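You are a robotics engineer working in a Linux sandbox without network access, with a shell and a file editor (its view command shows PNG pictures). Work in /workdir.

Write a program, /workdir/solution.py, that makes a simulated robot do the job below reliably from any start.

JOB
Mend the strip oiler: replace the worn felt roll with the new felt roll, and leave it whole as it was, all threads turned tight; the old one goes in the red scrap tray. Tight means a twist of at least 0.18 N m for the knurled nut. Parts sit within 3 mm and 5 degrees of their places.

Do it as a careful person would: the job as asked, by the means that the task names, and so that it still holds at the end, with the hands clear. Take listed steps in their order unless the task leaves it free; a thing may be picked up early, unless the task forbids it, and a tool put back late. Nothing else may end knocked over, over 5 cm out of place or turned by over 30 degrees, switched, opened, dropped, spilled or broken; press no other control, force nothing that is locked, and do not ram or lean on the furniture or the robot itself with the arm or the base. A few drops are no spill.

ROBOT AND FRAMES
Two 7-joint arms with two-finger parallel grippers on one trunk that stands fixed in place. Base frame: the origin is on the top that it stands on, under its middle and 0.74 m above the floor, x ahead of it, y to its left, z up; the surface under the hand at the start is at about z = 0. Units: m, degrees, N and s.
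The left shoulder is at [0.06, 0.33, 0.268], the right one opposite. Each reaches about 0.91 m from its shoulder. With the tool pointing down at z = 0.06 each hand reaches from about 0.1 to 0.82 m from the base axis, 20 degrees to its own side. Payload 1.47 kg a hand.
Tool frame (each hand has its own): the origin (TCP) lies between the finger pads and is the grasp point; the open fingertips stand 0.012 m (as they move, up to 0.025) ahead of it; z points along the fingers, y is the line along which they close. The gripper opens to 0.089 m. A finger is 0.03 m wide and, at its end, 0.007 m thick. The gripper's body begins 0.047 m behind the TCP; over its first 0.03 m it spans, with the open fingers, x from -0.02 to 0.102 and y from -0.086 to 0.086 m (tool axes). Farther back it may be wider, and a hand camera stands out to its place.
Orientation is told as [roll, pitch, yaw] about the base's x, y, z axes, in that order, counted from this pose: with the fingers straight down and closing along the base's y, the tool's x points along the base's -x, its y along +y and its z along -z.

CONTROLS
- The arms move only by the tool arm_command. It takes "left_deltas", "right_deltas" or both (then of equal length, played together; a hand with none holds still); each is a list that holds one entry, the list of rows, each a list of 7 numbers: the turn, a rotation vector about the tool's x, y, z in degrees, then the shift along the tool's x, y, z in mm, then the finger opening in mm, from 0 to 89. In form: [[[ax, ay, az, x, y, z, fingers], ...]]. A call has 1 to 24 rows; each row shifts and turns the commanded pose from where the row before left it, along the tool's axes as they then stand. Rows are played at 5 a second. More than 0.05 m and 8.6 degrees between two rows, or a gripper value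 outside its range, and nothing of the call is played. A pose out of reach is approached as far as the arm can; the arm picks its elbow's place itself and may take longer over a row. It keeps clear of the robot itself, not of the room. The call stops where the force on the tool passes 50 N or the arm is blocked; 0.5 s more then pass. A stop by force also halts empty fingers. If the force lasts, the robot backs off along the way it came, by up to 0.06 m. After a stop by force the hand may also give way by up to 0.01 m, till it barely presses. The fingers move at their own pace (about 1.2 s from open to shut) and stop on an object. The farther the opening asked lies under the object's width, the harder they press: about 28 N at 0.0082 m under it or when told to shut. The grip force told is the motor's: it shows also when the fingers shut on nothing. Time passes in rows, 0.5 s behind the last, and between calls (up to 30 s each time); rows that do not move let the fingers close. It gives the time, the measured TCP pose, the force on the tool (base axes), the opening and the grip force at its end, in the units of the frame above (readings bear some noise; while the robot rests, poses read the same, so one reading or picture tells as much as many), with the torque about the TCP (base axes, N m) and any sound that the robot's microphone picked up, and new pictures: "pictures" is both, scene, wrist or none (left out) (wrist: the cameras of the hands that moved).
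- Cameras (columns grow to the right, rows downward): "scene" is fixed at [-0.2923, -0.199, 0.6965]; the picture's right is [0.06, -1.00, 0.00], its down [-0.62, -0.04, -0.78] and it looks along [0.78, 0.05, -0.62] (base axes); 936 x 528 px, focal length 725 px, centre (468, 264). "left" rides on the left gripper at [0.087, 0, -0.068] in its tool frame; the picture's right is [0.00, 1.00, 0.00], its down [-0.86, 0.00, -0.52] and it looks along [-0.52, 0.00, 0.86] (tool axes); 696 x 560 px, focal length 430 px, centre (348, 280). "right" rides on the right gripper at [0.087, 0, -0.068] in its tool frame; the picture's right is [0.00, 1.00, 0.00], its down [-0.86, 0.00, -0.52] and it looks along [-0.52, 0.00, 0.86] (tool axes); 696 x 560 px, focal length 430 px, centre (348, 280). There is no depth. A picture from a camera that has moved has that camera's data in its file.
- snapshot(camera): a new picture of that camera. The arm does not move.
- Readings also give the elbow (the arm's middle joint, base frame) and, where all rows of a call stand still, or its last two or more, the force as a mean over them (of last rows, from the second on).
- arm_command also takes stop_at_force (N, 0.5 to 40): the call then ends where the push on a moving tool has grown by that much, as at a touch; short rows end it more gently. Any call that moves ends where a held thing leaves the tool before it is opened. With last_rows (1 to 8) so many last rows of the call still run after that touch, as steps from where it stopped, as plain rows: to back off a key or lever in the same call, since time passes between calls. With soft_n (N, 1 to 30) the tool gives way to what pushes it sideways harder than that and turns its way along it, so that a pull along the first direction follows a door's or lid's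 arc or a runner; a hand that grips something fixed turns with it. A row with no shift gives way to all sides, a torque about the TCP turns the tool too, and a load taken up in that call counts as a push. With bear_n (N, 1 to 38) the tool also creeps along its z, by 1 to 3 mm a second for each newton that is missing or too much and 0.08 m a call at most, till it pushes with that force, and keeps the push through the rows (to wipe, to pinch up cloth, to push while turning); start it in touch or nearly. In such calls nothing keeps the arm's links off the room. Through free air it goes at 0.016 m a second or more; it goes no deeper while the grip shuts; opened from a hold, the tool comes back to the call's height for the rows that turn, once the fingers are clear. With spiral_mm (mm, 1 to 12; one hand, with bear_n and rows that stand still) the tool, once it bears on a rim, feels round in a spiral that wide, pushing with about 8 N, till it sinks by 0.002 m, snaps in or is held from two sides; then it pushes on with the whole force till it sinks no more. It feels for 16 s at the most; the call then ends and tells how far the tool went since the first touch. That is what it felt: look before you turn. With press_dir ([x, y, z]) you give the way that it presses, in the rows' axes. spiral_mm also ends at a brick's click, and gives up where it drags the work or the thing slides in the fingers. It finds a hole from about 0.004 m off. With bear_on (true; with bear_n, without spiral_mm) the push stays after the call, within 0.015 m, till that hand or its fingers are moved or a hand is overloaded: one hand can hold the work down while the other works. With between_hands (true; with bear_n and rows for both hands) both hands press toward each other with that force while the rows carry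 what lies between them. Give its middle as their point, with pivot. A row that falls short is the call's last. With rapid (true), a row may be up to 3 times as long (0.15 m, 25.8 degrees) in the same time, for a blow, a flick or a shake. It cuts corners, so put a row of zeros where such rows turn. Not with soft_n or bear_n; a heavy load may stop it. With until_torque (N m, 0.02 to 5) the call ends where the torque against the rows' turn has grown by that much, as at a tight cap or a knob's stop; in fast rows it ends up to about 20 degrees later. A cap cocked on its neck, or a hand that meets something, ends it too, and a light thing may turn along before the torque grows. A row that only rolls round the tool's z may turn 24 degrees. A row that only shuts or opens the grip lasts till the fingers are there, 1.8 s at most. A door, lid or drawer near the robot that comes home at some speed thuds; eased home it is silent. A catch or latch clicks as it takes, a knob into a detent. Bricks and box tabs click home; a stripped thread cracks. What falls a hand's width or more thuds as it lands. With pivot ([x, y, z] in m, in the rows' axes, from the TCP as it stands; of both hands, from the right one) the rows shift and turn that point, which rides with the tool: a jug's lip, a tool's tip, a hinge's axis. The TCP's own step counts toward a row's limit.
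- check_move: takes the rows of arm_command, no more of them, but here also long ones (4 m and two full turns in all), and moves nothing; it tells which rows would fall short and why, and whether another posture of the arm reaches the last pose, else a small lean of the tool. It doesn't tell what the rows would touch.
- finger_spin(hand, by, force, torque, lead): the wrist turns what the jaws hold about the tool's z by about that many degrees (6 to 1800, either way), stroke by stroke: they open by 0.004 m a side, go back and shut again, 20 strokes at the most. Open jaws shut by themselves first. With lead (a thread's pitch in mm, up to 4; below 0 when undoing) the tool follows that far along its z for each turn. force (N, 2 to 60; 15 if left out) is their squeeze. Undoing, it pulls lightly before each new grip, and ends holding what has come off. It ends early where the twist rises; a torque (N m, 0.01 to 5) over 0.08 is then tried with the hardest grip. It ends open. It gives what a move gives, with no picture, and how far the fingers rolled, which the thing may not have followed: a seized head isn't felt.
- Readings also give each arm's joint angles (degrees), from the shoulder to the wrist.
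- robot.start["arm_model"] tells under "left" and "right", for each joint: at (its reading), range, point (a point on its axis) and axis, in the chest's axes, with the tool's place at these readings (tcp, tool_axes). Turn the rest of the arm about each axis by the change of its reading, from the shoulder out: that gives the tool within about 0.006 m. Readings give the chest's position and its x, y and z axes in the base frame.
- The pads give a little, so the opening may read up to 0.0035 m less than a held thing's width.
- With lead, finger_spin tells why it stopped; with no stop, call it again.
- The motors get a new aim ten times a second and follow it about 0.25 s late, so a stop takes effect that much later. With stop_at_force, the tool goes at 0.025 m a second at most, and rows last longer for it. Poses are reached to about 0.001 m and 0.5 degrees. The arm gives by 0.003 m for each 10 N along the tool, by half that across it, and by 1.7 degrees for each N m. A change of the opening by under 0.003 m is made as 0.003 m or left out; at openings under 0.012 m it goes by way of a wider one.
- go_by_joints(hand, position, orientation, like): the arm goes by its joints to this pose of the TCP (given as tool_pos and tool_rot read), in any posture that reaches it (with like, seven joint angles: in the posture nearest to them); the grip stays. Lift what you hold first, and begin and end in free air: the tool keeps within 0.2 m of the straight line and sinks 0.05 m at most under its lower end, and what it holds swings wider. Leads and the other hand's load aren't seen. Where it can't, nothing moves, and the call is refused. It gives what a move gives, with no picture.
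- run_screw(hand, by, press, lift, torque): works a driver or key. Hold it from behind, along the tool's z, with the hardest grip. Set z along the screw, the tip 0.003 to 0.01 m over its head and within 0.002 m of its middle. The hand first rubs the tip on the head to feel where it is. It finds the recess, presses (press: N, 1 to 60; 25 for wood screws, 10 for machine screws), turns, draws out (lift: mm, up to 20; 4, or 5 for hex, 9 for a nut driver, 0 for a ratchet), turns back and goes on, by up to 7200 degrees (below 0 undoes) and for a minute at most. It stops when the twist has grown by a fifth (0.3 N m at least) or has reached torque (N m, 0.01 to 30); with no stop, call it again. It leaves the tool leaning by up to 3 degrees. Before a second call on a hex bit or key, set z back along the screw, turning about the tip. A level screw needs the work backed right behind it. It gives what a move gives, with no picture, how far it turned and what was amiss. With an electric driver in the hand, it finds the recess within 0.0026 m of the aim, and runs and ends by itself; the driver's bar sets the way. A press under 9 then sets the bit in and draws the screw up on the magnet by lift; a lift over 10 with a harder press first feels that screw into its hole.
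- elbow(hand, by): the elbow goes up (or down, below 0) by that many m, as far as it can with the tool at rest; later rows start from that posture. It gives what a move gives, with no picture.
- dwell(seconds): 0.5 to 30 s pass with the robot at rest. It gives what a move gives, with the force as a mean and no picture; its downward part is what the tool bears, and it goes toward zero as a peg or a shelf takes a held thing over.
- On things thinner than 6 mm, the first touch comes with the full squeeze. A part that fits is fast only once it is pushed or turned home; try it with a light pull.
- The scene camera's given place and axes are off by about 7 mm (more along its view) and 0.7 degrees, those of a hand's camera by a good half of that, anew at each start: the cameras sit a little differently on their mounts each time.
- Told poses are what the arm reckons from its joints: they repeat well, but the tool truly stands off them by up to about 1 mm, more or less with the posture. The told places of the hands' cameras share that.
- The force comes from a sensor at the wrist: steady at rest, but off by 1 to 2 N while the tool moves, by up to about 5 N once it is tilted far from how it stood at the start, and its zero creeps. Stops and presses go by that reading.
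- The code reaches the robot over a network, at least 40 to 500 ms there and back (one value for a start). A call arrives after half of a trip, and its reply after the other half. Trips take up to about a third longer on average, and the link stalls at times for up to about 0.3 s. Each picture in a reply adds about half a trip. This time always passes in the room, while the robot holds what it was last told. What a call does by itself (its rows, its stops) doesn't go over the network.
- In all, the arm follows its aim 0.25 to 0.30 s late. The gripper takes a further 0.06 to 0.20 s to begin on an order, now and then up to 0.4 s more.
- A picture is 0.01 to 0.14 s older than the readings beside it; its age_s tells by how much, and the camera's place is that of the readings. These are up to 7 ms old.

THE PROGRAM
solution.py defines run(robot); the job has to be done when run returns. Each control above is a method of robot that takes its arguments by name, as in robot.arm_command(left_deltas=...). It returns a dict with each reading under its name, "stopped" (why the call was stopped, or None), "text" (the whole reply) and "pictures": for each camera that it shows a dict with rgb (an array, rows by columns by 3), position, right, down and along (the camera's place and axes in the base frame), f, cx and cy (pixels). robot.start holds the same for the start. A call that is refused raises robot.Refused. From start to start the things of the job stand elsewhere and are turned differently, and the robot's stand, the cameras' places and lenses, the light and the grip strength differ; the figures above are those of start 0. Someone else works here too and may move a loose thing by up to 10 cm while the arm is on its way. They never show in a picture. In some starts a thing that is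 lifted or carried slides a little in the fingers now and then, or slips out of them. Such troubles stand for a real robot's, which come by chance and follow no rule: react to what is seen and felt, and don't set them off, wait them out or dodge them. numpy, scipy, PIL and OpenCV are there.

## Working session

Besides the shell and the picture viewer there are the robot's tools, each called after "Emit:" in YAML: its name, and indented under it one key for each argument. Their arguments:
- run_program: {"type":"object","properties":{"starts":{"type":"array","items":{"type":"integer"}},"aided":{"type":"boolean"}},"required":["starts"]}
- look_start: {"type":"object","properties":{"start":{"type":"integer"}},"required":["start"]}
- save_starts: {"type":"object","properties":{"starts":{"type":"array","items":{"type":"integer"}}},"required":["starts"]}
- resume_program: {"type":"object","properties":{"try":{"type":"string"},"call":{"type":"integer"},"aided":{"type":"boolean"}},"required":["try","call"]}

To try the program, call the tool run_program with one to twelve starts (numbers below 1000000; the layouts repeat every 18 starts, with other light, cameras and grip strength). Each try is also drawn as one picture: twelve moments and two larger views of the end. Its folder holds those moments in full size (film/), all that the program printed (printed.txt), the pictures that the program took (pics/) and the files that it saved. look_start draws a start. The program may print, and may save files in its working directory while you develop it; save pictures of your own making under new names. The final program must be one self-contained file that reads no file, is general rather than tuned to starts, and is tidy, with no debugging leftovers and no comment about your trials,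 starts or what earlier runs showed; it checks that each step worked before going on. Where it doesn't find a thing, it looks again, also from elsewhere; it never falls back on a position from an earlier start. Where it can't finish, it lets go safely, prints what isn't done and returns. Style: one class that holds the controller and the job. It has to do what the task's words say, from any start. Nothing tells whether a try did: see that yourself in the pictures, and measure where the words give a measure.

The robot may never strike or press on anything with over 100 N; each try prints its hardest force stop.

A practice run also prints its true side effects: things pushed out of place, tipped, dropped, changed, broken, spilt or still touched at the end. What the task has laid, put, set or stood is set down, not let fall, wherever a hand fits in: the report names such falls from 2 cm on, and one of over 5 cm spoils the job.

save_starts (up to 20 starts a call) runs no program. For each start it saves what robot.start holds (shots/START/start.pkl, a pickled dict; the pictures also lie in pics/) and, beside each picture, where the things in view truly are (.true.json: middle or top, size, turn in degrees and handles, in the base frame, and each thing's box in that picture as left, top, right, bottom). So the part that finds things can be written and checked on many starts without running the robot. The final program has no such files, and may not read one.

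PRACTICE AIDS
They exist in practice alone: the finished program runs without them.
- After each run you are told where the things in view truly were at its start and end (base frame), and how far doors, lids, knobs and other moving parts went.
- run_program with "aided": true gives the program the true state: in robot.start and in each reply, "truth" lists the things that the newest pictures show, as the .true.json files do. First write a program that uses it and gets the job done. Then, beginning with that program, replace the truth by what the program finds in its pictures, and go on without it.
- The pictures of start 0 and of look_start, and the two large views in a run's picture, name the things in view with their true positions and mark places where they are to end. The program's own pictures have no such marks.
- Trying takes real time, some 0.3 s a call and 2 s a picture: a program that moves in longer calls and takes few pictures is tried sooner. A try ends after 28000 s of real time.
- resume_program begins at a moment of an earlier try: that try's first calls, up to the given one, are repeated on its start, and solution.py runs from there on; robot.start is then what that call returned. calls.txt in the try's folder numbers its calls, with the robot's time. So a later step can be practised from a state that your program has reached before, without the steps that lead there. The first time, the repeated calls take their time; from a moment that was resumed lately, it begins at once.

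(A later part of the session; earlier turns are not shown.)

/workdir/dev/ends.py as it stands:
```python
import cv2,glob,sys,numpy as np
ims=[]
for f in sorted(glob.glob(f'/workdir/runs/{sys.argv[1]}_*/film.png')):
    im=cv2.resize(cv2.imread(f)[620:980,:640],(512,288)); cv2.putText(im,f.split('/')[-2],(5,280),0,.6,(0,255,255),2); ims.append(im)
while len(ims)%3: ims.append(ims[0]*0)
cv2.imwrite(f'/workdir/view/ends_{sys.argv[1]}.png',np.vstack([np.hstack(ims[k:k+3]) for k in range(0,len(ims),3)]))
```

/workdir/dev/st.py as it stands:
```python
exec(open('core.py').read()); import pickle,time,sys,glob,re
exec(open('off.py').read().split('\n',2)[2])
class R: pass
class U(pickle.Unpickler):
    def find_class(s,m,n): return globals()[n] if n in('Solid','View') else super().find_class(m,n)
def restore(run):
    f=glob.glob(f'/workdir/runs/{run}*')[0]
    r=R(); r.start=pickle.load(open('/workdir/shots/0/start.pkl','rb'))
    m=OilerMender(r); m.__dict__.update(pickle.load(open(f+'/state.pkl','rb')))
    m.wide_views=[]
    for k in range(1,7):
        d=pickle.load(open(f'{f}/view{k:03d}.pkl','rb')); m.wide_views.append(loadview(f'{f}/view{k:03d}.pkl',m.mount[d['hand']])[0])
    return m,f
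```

View /workdir/view/ends_043.png

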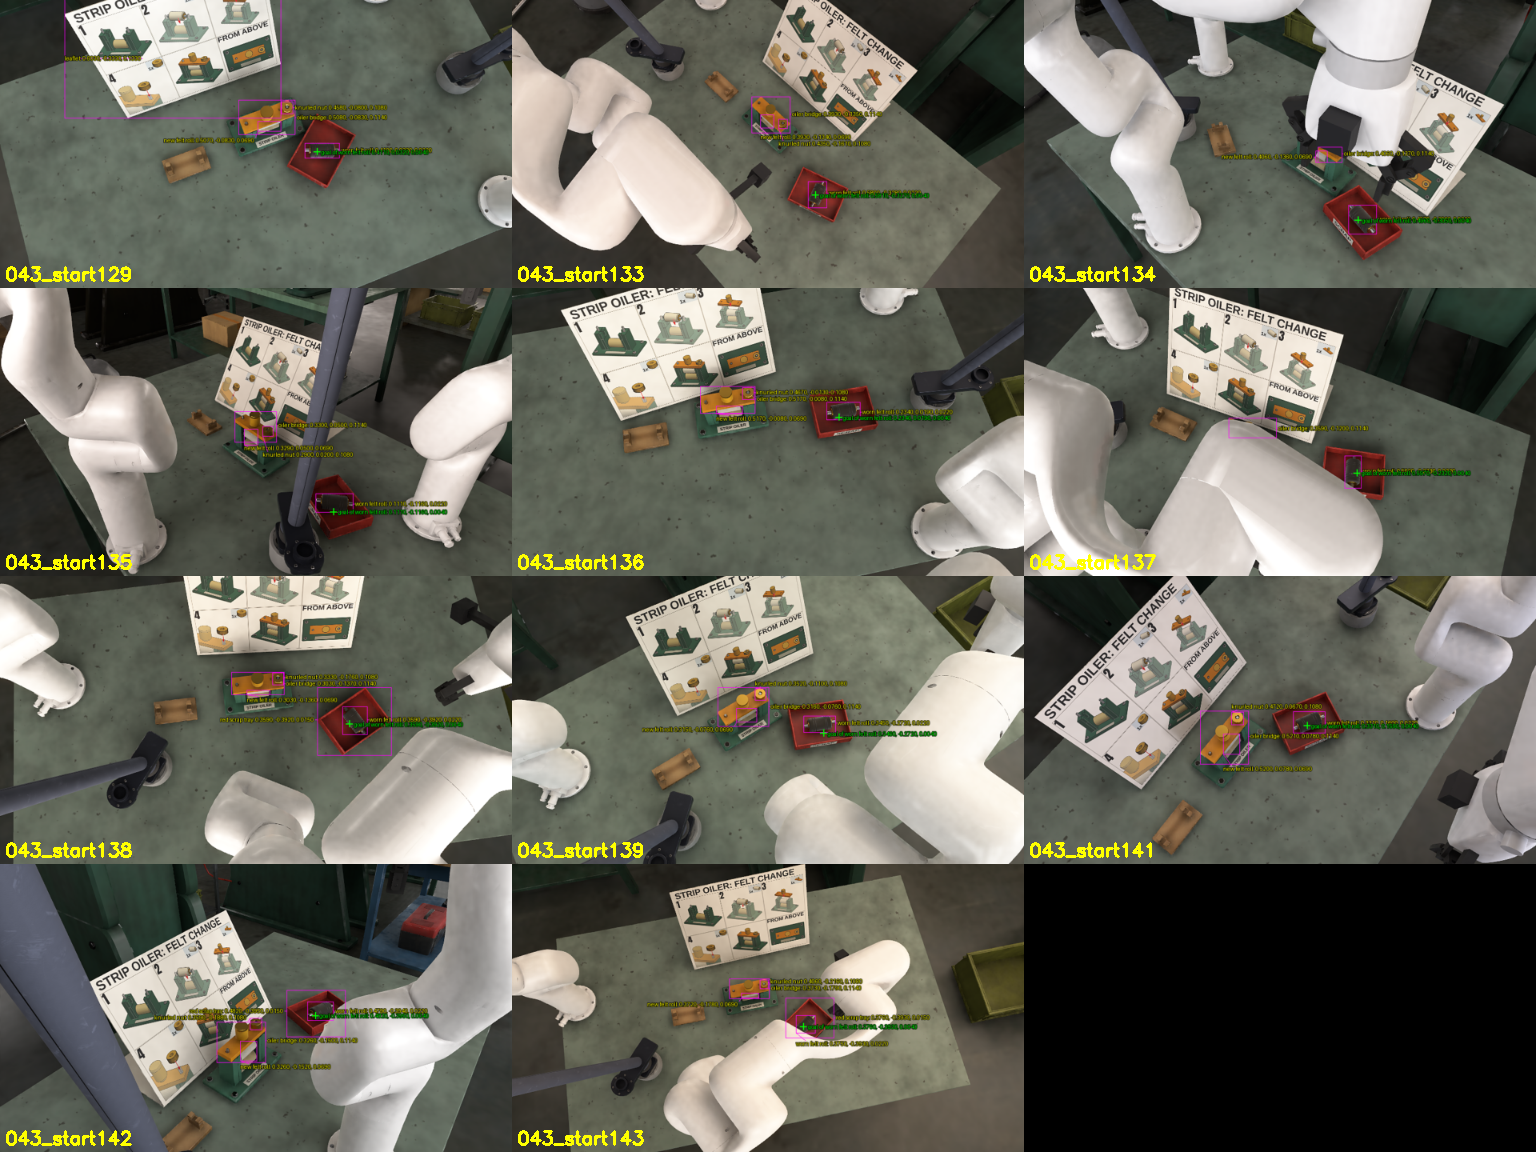

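Emit:
run_program:
  starts: [144,145,146,148,149,150,158,5007,61219,302423,777777,900013]

```text
start 144: the program ran to its end; ended at 775 s after 247 calls; force stops 0; side effects: none; picture: runs/044_start144/film.png
truly, at the start (base frame, m): new felt roll middle [0.257, 0.056, 0.018], turned -131.0 degrees; oiler bridge middle [0.284, -0.087, 0.114], turned -45.0 degrees; knurled nut middle [0.32, -0.122, 0.108], turned -45.0 degrees; worn felt roll middle [0.284, -0.087, 0.069], turned -45.0 degrees; scrap top [0.513, -0.261, 0.004], turned -50.0 degrees; leaflet middle [0.454, 0.081, 0.133], turned -45.0 degrees; red scrap tray middle [0.513, -0.261, 0.015], turned -50.0 degrees; roll rest middle [0.115, 0.055, 0.017], turned -45.0 degrees
truly, at the end (base frame, m): new felt roll middle [0.284, -0.087, 0.069], turned -45.0 degrees; oiler bridge middle [0.284, -0.087, 0.114], turned -45.0 degrees; knurled nut middle [0.32, -0.122, 0.108], turned 79.0 degrees; worn felt roll middle [0.512, -0.261, 0.022], turned -50.0 degrees; scrap top [0.513, -0.261, 0.004], turned -50.0 degrees
The oiler is mended; its nut bears 0.32 N m.

start 145: the program ran to its end; ended at 825 s after 255 calls; force stops 0; side effects: none; picture: runs/044_start145/film.png
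truly, at the start (base frame, m): new felt roll middle [0.498, 0.097, 0.018], turned 38.0 degrees; oiler bridge middle [0.43, 0.137, 0.114], turned -148.0 degrees; knurled nut middle [0.388, 0.11, 0.108], turned -148.0 degrees; worn felt roll middle [0.43, 0.137, 0.069], turned -148.0 degrees; scrap top [0.214, 0.124, 0.004], turned -177.0 degrees; leaflet middle [0.517, -0.065, 0.133], turned -151.0 degrees; roll rest middle [0.606, 0.27, 0.017], turned -148.0 degrees; red scrap tray middle [0.214, 0.124, 0.015], turned -177.0 degrees
truly, at the end (base frame, m): new felt roll middle [0.43, 0.136, 0.069], turned 32.0 degrees; oiler bridge middle [0.43, 0.136, 0.114], turned -148.0 degrees; knurled nut middle [0.388, 0.11, 0.108], turned -124.0 degrees; worn felt roll middle [0.213, 0.124, 0.022], turned -177.0 degrees; scrap top [0.214, 0.124, 0.004], turned -177.0 degrees
Trouble: the bridge slipped out of the fingers.
The oiler is mended; its nut bears 0.35 N m.

start 146: the program ran to its end; ended at 914 s after 249 calls; force stops 0; side effects: none; picture: runs/044_start146/film.png
truly, at the start (base frame, m): new felt roll middle [0.494, 0.131, 0.018], turned -116.0 degrees; oiler bridge middle [0.52, 0.051, 0.114], turned -168.0 degrees; knurled nut middle [0.471, 0.041, 0.108], turned -168.0 degrees; worn felt roll middle [0.52, 0.051, 0.069], turned -168.0 degrees; scrap top [0.297, 0.009, 0.004], turned -173.0 degrees; red scrap tray middle [0.297, 0.009, 0.015], turned -173.0 degrees; leaflet middle [0.621, -0.143, 0.133], turned -168.0 degrees
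truly, at the end (base frame, m): new felt roll middle [0.52, 0.051, 0.069], turned -168.0 degrees; oiler bridge middle [0.521, 0.052, 0.114], turned -168.0 degrees; knurled nut middle [0.471, 0.041, 0.108], turned -2.0 degrees; worn felt roll middle [0.298, 0.009, 0.022], turned 7.0 degrees; scrap top [0.297, 0.009, 0.004], turned -173.0 degrees
The oiler is mended; its nut bears 0.27 N m.

start 148: the program ran to its end; ended at 2111 s after 809 calls; force stops 0; side effects: none; picture: runs/044_start148/film.png
truly, at the start (base frame, m): new felt roll middle [0.27, -0.017, 0.018], turned 102.0 degrees; oiler bridge middle [0.28, -0.171, 0.114], turned -51.0 degrees; knurled nut middle [0.312, -0.21, 0.108], turned -51.0 degrees; worn felt roll middle [0.28, -0.171, 0.069], turned -51.0 degrees; scrap top [0.296, -0.376, 0.004], turned -48.0 degrees; leaflet middle [0.465, -0.021, 0.133], turned -51.0 degrees; red scrap tray middle [0.296, -0.376, 0.015], turned -48.0 degrees
truly, at the end (base frame, m): new felt roll middle [0.281, -0.171, 0.069], turned 129.0 degrees; oiler bridge middle [0.28, -0.172, 0.114], turned -51.0 degrees; knurled nut middle [0.312, -0.21, 0.108], turned 70.0 degrees; worn felt roll middle [0.296, -0.376, 0.022], turned -48.0 degrees; scrap top [0.296, -0.376, 0.004], turned -48.0 degrees; red scrap tray middle [0.296, -0.376, 0.015], turned -48.0 degrees
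Trouble: the nut slipped out of the fingers.
Trouble: the nut slipped out of the fingers.
Trouble: the nut slipped out of the fingers.
Trouble: the nut slipped out of the fingers.
Trouble: the nut slipped out of the fingers.
Trouble: the nut slipped out of the fingers.
Trouble: the bridge slipped out of the fingers.
Trouble: the nut slipped out of the fingers.
The oiler is mended; its nut bears 0.28 N m.

start 149: the program ran to its end; ended at 769 s after 263 calls; force stops 0; side effects: none; picture: runs/044_start149/film.png
truly, at the start (base frame, m): new felt roll middle [0.235, 0.011, 0.018], turned -98.0 degrees; oiler bridge middle [0.351, -0.175, 0.114], turned -41.0 degrees; knurled nut middle [0.389, -0.207, 0.108], turned -41.0 degrees; scrap top [0.392, -0.408, 0.004], turned -53.0 degrees; red scrap tray middle [0.392, -0.408, 0.015], turned -53.0 degrees; leaflet middle [0.491, 0.011, 0.133], turned -42.0 degrees; roll rest middle [0.171, -0.047, 0.017], turned -41.0 degrees
truly, at the end (base frame, m): new felt roll middle [0.351, -0.175, 0.069], turned -41.0 degrees; oiler bridge middle [0.351, -0.175, 0.114], turned -41.0 degrees; knurled nut middle [0.389, -0.207, 0.108], turned -77.0 degrees; worn felt roll middle [0.391, -0.408, 0.022], turned -53.0 degrees; scrap top [0.392, -0.408, 0.004], turned -53.0 degrees; red scrap tray middle [0.392, -0.408, 0.015], turned -53.0 degrees
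The oiler is mended; its nut bears 0.26 N m.

start 150: the program ran to its end; ended at 814 s after 268 calls; force stops 0; side effects: none; picture: runs/044_start150/film.png
truly, at the start (base frame, m): new felt roll middle [0.247, -0.269, 0.018], turned -24.0 degrees; oiler bridge middle [0.31, -0.092, 0.114], turned -47.0 degrees; knurled nut middle [0.344, -0.128, 0.108], turned -47.0 degrees; worn felt roll middle [0.31, -0.092, 0.069], turned -47.0 degrees; scrap top [0.413, -0.298, 0.004], turned -73.0 degrees; leaflet middle [0.486, 0.036, 0.133], turned -47.0 degrees; red scrap tray middle [0.413, -0.298, 0.015], turned -73.0 degrees; roll rest middle [0.144, 0.055, 0.017], turned -47.0 degrees
truly, at the end (base frame, m): new felt roll middle [0.31, -0.092, 0.069], turned 133.0 degrees; oiler bridge middle [0.31, -0.092, 0.114], turned -47.0 degrees; knurled nut middle [0.344, -0.128, 0.108], turned 79.0 degrees; worn felt roll middle [0.413, -0.299, 0.022], turned -73.0 degrees; scrap top [0.414, -0.298, 0.004], turned -73.0 degrees; red scrap tray middle [0.414, -0.298, 0.015], turned -73.0 degrees
The oiler is mended; its nut bears 0.27 N m.

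start 158: the program ran to its end; ended at 817 s after 256 calls; force stops 0; side effects: none; picture: runs/044_start158/film.png
truly, at the start (base frame, m): new felt roll middle [0.194, -0.146, 0.018], turned 122.0 degrees; oiler bridge middle [0.34, -0.092, 0.114], turned -58.0 degrees; knurled nut middle [0.367, -0.134, 0.108], turned -58.0 degrees; worn felt roll middle [0.34, -0.092, 0.069], turned -58.0 degrees; scrap top [0.416, -0.286, 0.004], turned -61.0 degrees; leaflet middle [0.527, -0.05, 0.133], turned -53.0 degrees; red scrap tray middle [0.416, -0.286, 0.015], turned -61.0 degrees; roll rest middle [0.205, 0.083, 0.017], turned -58.0 degrees
truly, at the end (base frame, m): new felt roll middle [0.341, -0.093, 0.069], turned 122.0 degrees; oiler bridge middle [0.341, -0.092, 0.114], turned -57.0 degrees; knurled nut middle [0.367, -0.134, 0.108], turned -109.0 degrees; worn felt roll middle [0.418, -0.286, 0.022], turned -60.0 degrees; scrap top [0.417, -0.286, 0.004], turned -61.0 degrees; red scrap tray middle [0.417, -0.286, 0.015], turned -61.0 degrees
The oiler is mended; its nut bears 0.29 N m.

start 5007: the program ran to its end; ended at 1383 s after 581 calls; force stops 0; side effects: none; picture: runs/044_start5007/film.png
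truly, at the start (base frame, m): new felt roll middle [0.499, -0.205, 0.018], turned -16.0 degrees; oiler bridge middle [0.508, -0.083, 0.114], turned 176.0 degrees; knurled nut middle [0.458, -0.08, 0.108], turned 176.0 degrees; worn felt roll middle [0.508, -0.083, 0.069], turned 176.0 degrees; scrap top [0.41, 0.032, 0.004], turned -145.0 degrees; leaflet middle [0.603, -0.333, 0.133], turned 176.0 degrees; red scrap tray middle [0.41, 0.032, 0.015], turned -145.0 degrees
truly, at the end (base frame, m): new felt roll middle [0.507, -0.083, 0.069], turned -4.0 degrees; oiler bridge middle [0.508, -0.083, 0.114], turned 176.0 degrees; knurled nut middle [0.458, -0.08, 0.108], turned 112.0 degrees; worn felt roll middle [0.41, 0.033, 0.022], turned 155.0 degrees; scrap top [0.41, 0.032, 0.004], turned -145.0 degrees; leaflet middle [0.603, -0.333, 0.133], turned 176.0 degrees
Trouble: the bridge slipped out of the fingers.
Trouble: the bridge slipped out of the fingers.
Trouble: the new roll seems to have moved.
Trouble: the nut slipped out of the fingers.
Trouble: the nut slipped out of the fingers.
The oiler is mended; its nut bears 0.32 N m.

start 61219: the program ran to its end; ended at 736 s after 260 calls; force stops 0; side effects: none; picture: runs/044_start61219/film.png
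truly, at the start (base frame, m): new felt roll middle [0.498, 0.097, 0.018], turned 38.0 degrees; oiler bridge middle [0.43, 0.137, 0.114], turned -148.0 degrees; knurled nut middle [0.388, 0.11, 0.108], turned -148.0 degrees; worn felt roll middle [0.43, 0.137, 0.069], turned -148.0 degrees; scrap top [0.213, 0.125, 0.004], turned -177.0 degrees; leaflet middle [0.517, -0.065, 0.133], turned -151.0 degrees; roll rest middle [0.606, 0.27, 0.017], turned -148.0 degrees; red scrap tray middle [0.213, 0.125, 0.015], turned -177.0 degrees
truly, at the end (base frame, m): new felt roll middle [0.429, 0.137, 0.069], turned 32.0 degrees; oiler bridge middle [0.43, 0.137, 0.114], turned -148.0 degrees; knurled nut middle [0.388, 0.11, 0.108], turned -121.0 degrees; worn felt roll middle [0.213, 0.125, 0.022], turned -117.0 degrees; scrap top [0.214, 0.124, 0.004], turned -177.0 degrees
The oiler is mended; its nut bears 0.28 N m.

start 302423: the program ran to its end; ended at 1038 s after 421 calls; force stops 0; side effects: none; picture: runs/044_start302423/film.png
truly, at the start (base frame, m): new felt roll middle [0.235, 0.011, 0.018], turned -98.0 degrees; oiler bridge middle [0.351, -0.175, 0.114], turned -41.0 degrees; knurled nut middle [0.389, -0.207, 0.108], turned -41.0 degrees; worn felt roll middle [0.351, -0.175, 0.069], turned -41.0 degrees; scrap top [0.392, -0.408, 0.004], turned -53.0 degrees; red scrap tray middle [0.392, -0.408, 0.015], turned -53.0 degrees; leaflet middle [0.491, 0.011, 0.133], turned -42.0 degrees; roll rest middle [0.171, -0.047, 0.017], turned -41.0 degrees
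truly, at the end (base frame, m): new felt roll middle [0.35, -0.174, 0.069], turned -41.0 degrees; oiler bridge middle [0.351, -0.176, 0.114], turned -41.0 degrees; knurled nut middle [0.389, -0.207, 0.108], turned -179.0 degrees; worn felt roll middle [0.391, -0.408, 0.022], turned -113.0 degrees; scrap top [0.392, -0.408, 0.004], turned -53.0 degrees; red scrap tray middle [0.392, -0.408, 0.015], turned -53.0 degrees
Trouble: the nut slipped out of the fingers.
Trouble: the nut slipped out of the fingers.
The oiler is mended; its nut bears 0.33 N m.

start 777777: the program ran to its end; ended at 1053 s after 362 calls; force stops 0; side effects: none; picture: runs/044_start777777/film.png
truly, at the start (base frame, m): new felt roll middle [0.612, 0.018, 0.018], turned -166.0 degrees; oiler bridge middle [0.521, 0.078, 0.114], turned -167.0 degrees; knurled nut middle [0.472, 0.067, 0.108], turned -167.0 degrees; worn felt roll middle [0.521, 0.078, 0.069], turned -167.0 degrees; scrap top [0.331, 0.159, 0.004], turned 163.0 degrees; red scrap tray middle [0.331, 0.159, 0.015], turned 163.0 degrees; leaflet middle [0.565, -0.124, 0.133], turned -166.0 degrees
truly, at the end (base frame, m): new felt roll middle [0.52, 0.078, 0.069], turned 13.0 degrees; oiler bridge middle [0.521, 0.078, 0.114], turned -167.0 degrees; knurled nut middle [0.472, 0.067, 0.108], turned 104.0 degrees; worn felt roll middle [0.332, 0.159, 0.022], turned 43.0 degrees; scrap top [0.331, 0.159, 0.004], turned 163.0 degrees
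Trouble: the nut slipped out of the fingers.
Trouble: the bridge slipped out of the fingers.
The oiler is mended; its nut bears 0.30 N m.

start 900013: the program ran to its end; ended at 1084 s after 366 calls; force stops 0; side effects: none; picture: runs/044_start900013/film.png
truly, at the start (base frame, m): new felt roll middle [0.215, 0.122, 0.018], turned 69.0 degrees; oiler bridge middle [0.315, -0.076, 0.114], turned -43.0 degrees; knurled nut middle [0.352, -0.11, 0.108], turned -43.0 degrees; worn felt roll middle [0.315, -0.076, 0.069], turned -43.0 degrees; scrap top [0.346, -0.272, 0.004], turned -66.0 degrees; leaflet middle [0.49, 0.009, 0.133], turned -48.0 degrees; red scrap tray middle [0.346, -0.272, 0.015], turned -66.0 degrees; roll rest middle [0.14, 0.059, 0.017], turned -43.0 degrees
truly, at the end (base frame, m): new felt roll middle [0.316, -0.077, 0.069], turned 137.0 degrees; oiler bridge middle [0.315, -0.076, 0.114], turned -43.0 degrees; knurled nut middle [0.352, -0.11, 0.108], turned -52.0 degrees; worn felt roll middle [0.345, -0.271, 0.022], turned 114.0 degrees; scrap top [0.346, -0.272, 0.004], turned -66.0 degrees
The oiler is mended; its nut bears 0.28 N m.
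```

```bash
cd /workdir/dev; ps aux | grep fake.py | head -1; cut -c1-24 f1.txt | paste -sd' '; grep -E "FAIL|HIT|REFUSED|NOWAY|\{" f1.txt | cut -c1-520
```

```text
700 16 ok 209 13s ['drop 701 17 ok 224 17s ['drop 702 0 ok 517 373s ['drop 703 1 ok 381 46s ['drop  704 2 ok 240 37s ['drop  705 3 ok 365 72s ['drop  706 4 ok 640 341s ['drop 707 5 ok 328 21s ['drop  708 6 ok 358 63s ['drop  709 7 ok 437 137s ['drop 710 8 ok 448 124s ['drop 711 9 ok 635 620s ['drop 712 10 ok 246 15s ['drop 713 11 ok 596 274s ['dro 714 12 ok 349 36s ['drop 715 13 ok 244 55s ['drop 716 14 ok 490 313s ['dro 717 15 ok 223 29s ['move 718 16 ok 396 90s ['drop 719 17 ok 299 30s ['drop 720 0 ok 230 16s ['moved 721 1 ok 524 257s ['drop 722 2 ok 220 15s ['drop  723 3 ok 391 156s ['move 724 4 ok 351 39s ['drop  725 5 ok 312 27s ['moved 726 6 FAIL 2060 182s ['d 727 7 ok 373 71s ['moved 728 8 ok 511 237s ['move 729 9 ok 443 197s ['move 730 10 ok 535 152s ['dro 731 11 ok 555 270s ['dro 732 12 ok 324 33s ['drop 733 13 ok 379 116s ['dro 734 14 FAIL 2537 245s [' 735 15 ok 244 56s ['drop 736 16 ok 211 14s ['move 737 17 ok 367 40s ['drop 738 0 ok 417 58s ['drop  739 1 ok 239 71s ['drop  740 2 ok 350 91s ['drop  741 3 FAIL 1601 212s ['d 742 4 ok 319 82s ['drop  743 5 ok 303 22s ['drop  744 6 ok 211 12s ['moved 745 7 ok 215 16s ['drop  746 8 ok 413 52s ['drop  747 9 ok 302 21s ['moved 748 10 ok 369 17s ['move 749 11 ok 327 15s ['drop 750 12 ok 222 17s ['drop 751 13 ok 229 24s ['drop 752 14 ok 494 151s ['dro 753 15 ok 381 129s ['dro 754 16 ok 203 14s ['drop 755 17 ok 263 23s ['move 756 0 ok 176 14s []  757 1 ok 504 263s ['drop 758 2 ok 470 131s ['drop 759 3 ok 303 71s ['drop  760 4 ok 298 28s ['drop  761 5 ok 345 54s ['moved 762 6 ok 315 64s ['drop  763 7 ok 260 29s ['drop  764 8 ok 293 90s ['drop 
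726 6 FAIL 2060 182s ['drop nut [ 0.499 -0.383] 180', 'drop nut [ 0.48  -0.443] 90', 'moved nut [ 0.514 -0.481]', 'drop nut [ 0.496 -0.752] 180'] {'the nut is not to be seen.': 18}
734 14 FAIL 2537 245s ['drop nut [ 0.182 -0.084] 0', 'detour:look_around', 'detour:look_around', 'moved nut [ 0.116 -0.115]', 'detour:look_around', 'moved new roll [ 0.19  -0.192]', 'detour:look_around', 'drop nut [-0.036 -0.089] 0', 'detour:look_around', 'detour:look_around', 'detour:look_around', 'detour:look_around', 'detour:approach', 'drop nut [-0.034 -0.093] 0', 'detour:look_around', 'detour:approach', 'drop nut [-0.074  0.142] 180', 'detour:look_around', 'detour:look_around', 'detour:look_around', 'detour:lo
741 3 FAIL 1601 212s ['drop nut [ 0.402 -0.143] 90', 'drop nut [ 0.555 -0.213] 90', 'detour:approach', 'moved nut [0.567 0.126]', 'drop nut [0.52  0.014] 180', 'drop nut [ 0.793 -0.118] 90'] {'the nut is not to be seen.': 21}
```

```bash
cd /workdir/dev; pkill -f fake.py; python3 ends.py 044; md5sum ../solution.py final_043.py ../runs/044_start144/solution.py ../runs/043_start133/solution.py
echo slips $(cat ../runs/04[34]_*/printed.txt | grep -c slipped) in $(grep -l slipped ../runs/04[34]_*/printed.txt | wc -l) tries; cat ../runs/04[34]_*/printed.txt | sort | uniq -c
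python3 - <<'E'
import ast,re,collections,glob
s=open('/workdir/solution.py').read(); t=ast.parse(s); W=collections.Counter(re.findall(r'\w+',s))
D={n.name for n in ast.walk(t) if isinstance(n,(ast.FunctionDef,ast.ClassDef))}|{n.id for n in ast.walk(t) if isinstance(n,ast.Name) and isinstance(n.ctx,ast.Store)}
print('unused',[d for d in D if W[d]<2],'classes',[n.name for n in t.body if isinstance(n,ast.ClassDef)])
print(re.findall(r'truth|pickle|open\(|trial|debug|TODO|start \d+',s))
print('layouts',len({int(f.split('start')[1])%18 for f in glob.glob('/workdir/runs/04[34]_*')}))
E
```

```text
9683f8f7b15c1082e5d74e6bba4dcaf6  ../solution.py
9683f8f7b15c1082e5d74e6bba4dcaf6  final_043.py
9683f8f7b15c1082e5d74e6bba4dcaf6  ../runs/044_start144/solution.py
9683f8f7b15c1082e5d74e6bba4dcaf6  ../runs/043_start133/solution.py
slips 25 in 9 tries
      2 The oiler is mended; its nut bears 0.26 N m.
      4 The oiler is mended; its nut bears 0.27 N m.
      7 The oiler is mended; its nut bears 0.28 N m.
      1 The oiler is mended; its nut bears 0.29 N m.
      3 The oiler is mended; its nut bears 0.30 N m.
      3 The oiler is mended; its nut bears 0.32 N m.
      2 The oiler is mended; its nut bears 0.33 N m.
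      1 The oiler is mended; its nut bears 0.35 N m.
      1 Trouble: the bridge seems to have moved.
      9 Trouble: the bridge slipped out of the fingers.
      1 Trouble: the new roll seems to have moved.
      1 Trouble: the new roll slipped out of the fingers.
      1 Trouble: the nut seems to have moved.
     14 Trouble: the nut slipped out of the fingers.
      1 Trouble: the worn roll slipped out of the fingers.
unused ['run', '__init__'] classes ['OilerMender']
[]
layouts 18
```

View /workdir/view/ends_044.png

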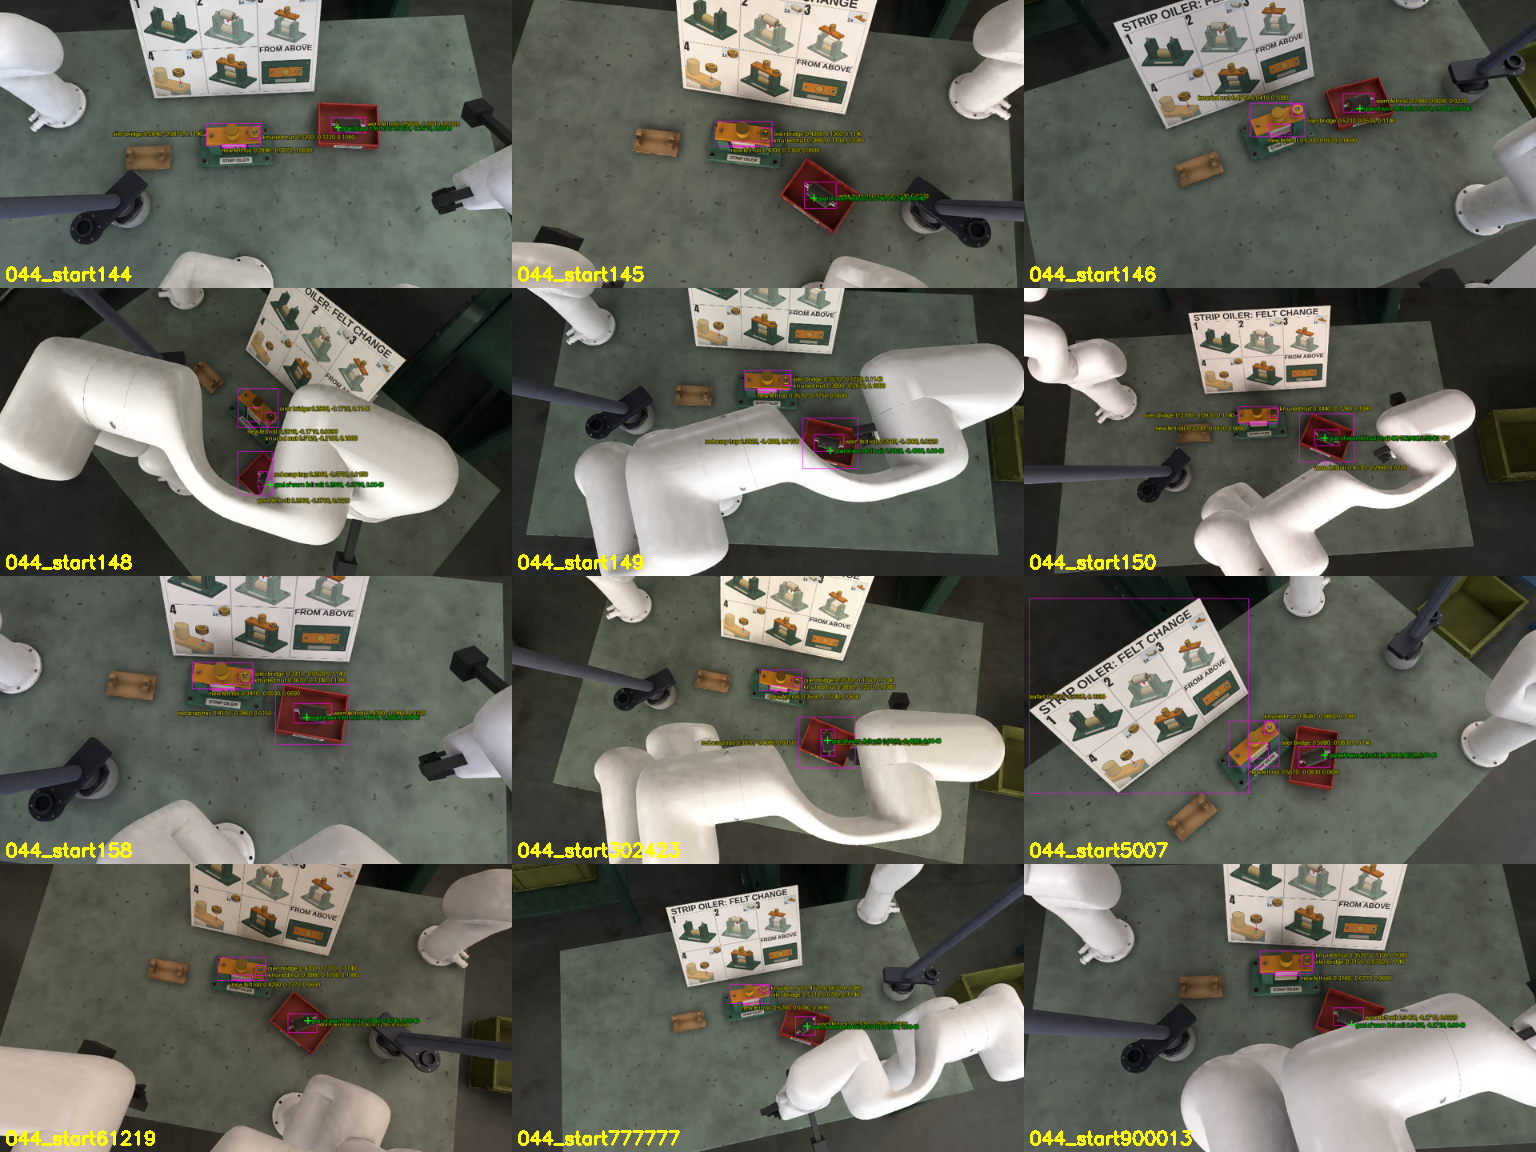

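```bash
cd /workdir && md5sum solution.py dev/final_043.py && python3 -m py_compile solution.py && wc -l solution.py && grep -n "^class \|^def " solution.py
```

```text
9683f8f7b15c1082e5d74e6bba4dcaf6  solution.py
9683f8f7b15c1082e5d74e6bba4dcaf6  dev/final_043.py
1693 solution.py
23:def frame(at=(0, 0, 0), yaw=0.0, pitch=0.0, roll=0.0):
30:def nudge(shift, rotvec):
37:def turned(pose, axis, degrees):
44:def inverse(pose):
51:def apply(pose, points):
55:def shifted(pose, by):
61:def unit(vectors):
65:def angle(a, b):
69:def distance(a, b):
73:def turn_between(a, b):
77:def yaw_of(pose):
84:def hanging(at, yaw):
96:def block(paint, x, y, z):
101:def rod(paint, radius, span, at=(0, 0), lying=False):
109:def placed(shape, pose):
113:def roll_shape(felt):
152:def gap_to(solids, points):
165:def ray_entry(solid, eye, points):
182:def outline(solid, eye, spacing):
217:def skin(solids, spacing):
246:def fingertip(opening):
251:def hand_shape(opening):
272:def arm_posture(hand, tool):
286:def bearing_of(hand, point):
291:def heading_and_lean(tool):
298:def wrist_turn(hand, tool):
303:def reach_ease(hand, tool):
312:def ease_of(hand, tool):
318:def ease_at(hand, point):
340:def ramp(values, zero, one):
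344:def bench_colour(rgb):
359:def paints_of(colour):
379:def make_view(hand, picture, mount, robot):
389:def project(view, points):
394:def pixel_rays(view, pixels):
399:def sample(image, pixels):
404:def uncovered(view, solids):
415:def nearness_map(view, solids):
425:def grid(area, cell):
430:def paint_at(views, masks, paint, points):
439:def likely_poses(shape, lie, views, masks, area, cell, count):
481:def tumbled_poses(shape, views, others, area, count):
512:def outline_matches(view, shape, pose, others, reach):
569:def fit(shape, pose, views, others, freedom=STANDING, reaches=(14, 7, 3), axes=np.eye(3), with_mount=False):
615:def part_way(start, goal, share):
620:def line(start, goal, stride):
626:def climb(hand, start, height, stride):
636:def sweep(hand, start, start_turn, goal, bow, stride):
659:def forearm_points(hand, tool):
668:def hand_points(opening):
678:def least_gap(solids, points, room, enough):
694:def surface_of(name):
698:def on_bench(name, pose):
703:def tilt_of(name, pose):
740:def grip_of(name, in_tool):
745:def grasps(name, pose):
773:def squared_up(name, in_tool):
789:def ways_to_set_down(name, in_tool):
807:def look_alikes(name, pose):
812:def same_way_round(name, pose, last):
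818:def best_first(pairs):
822:def backed(tool, length):
852:class OilerMender:
1692:def run(robot):
```

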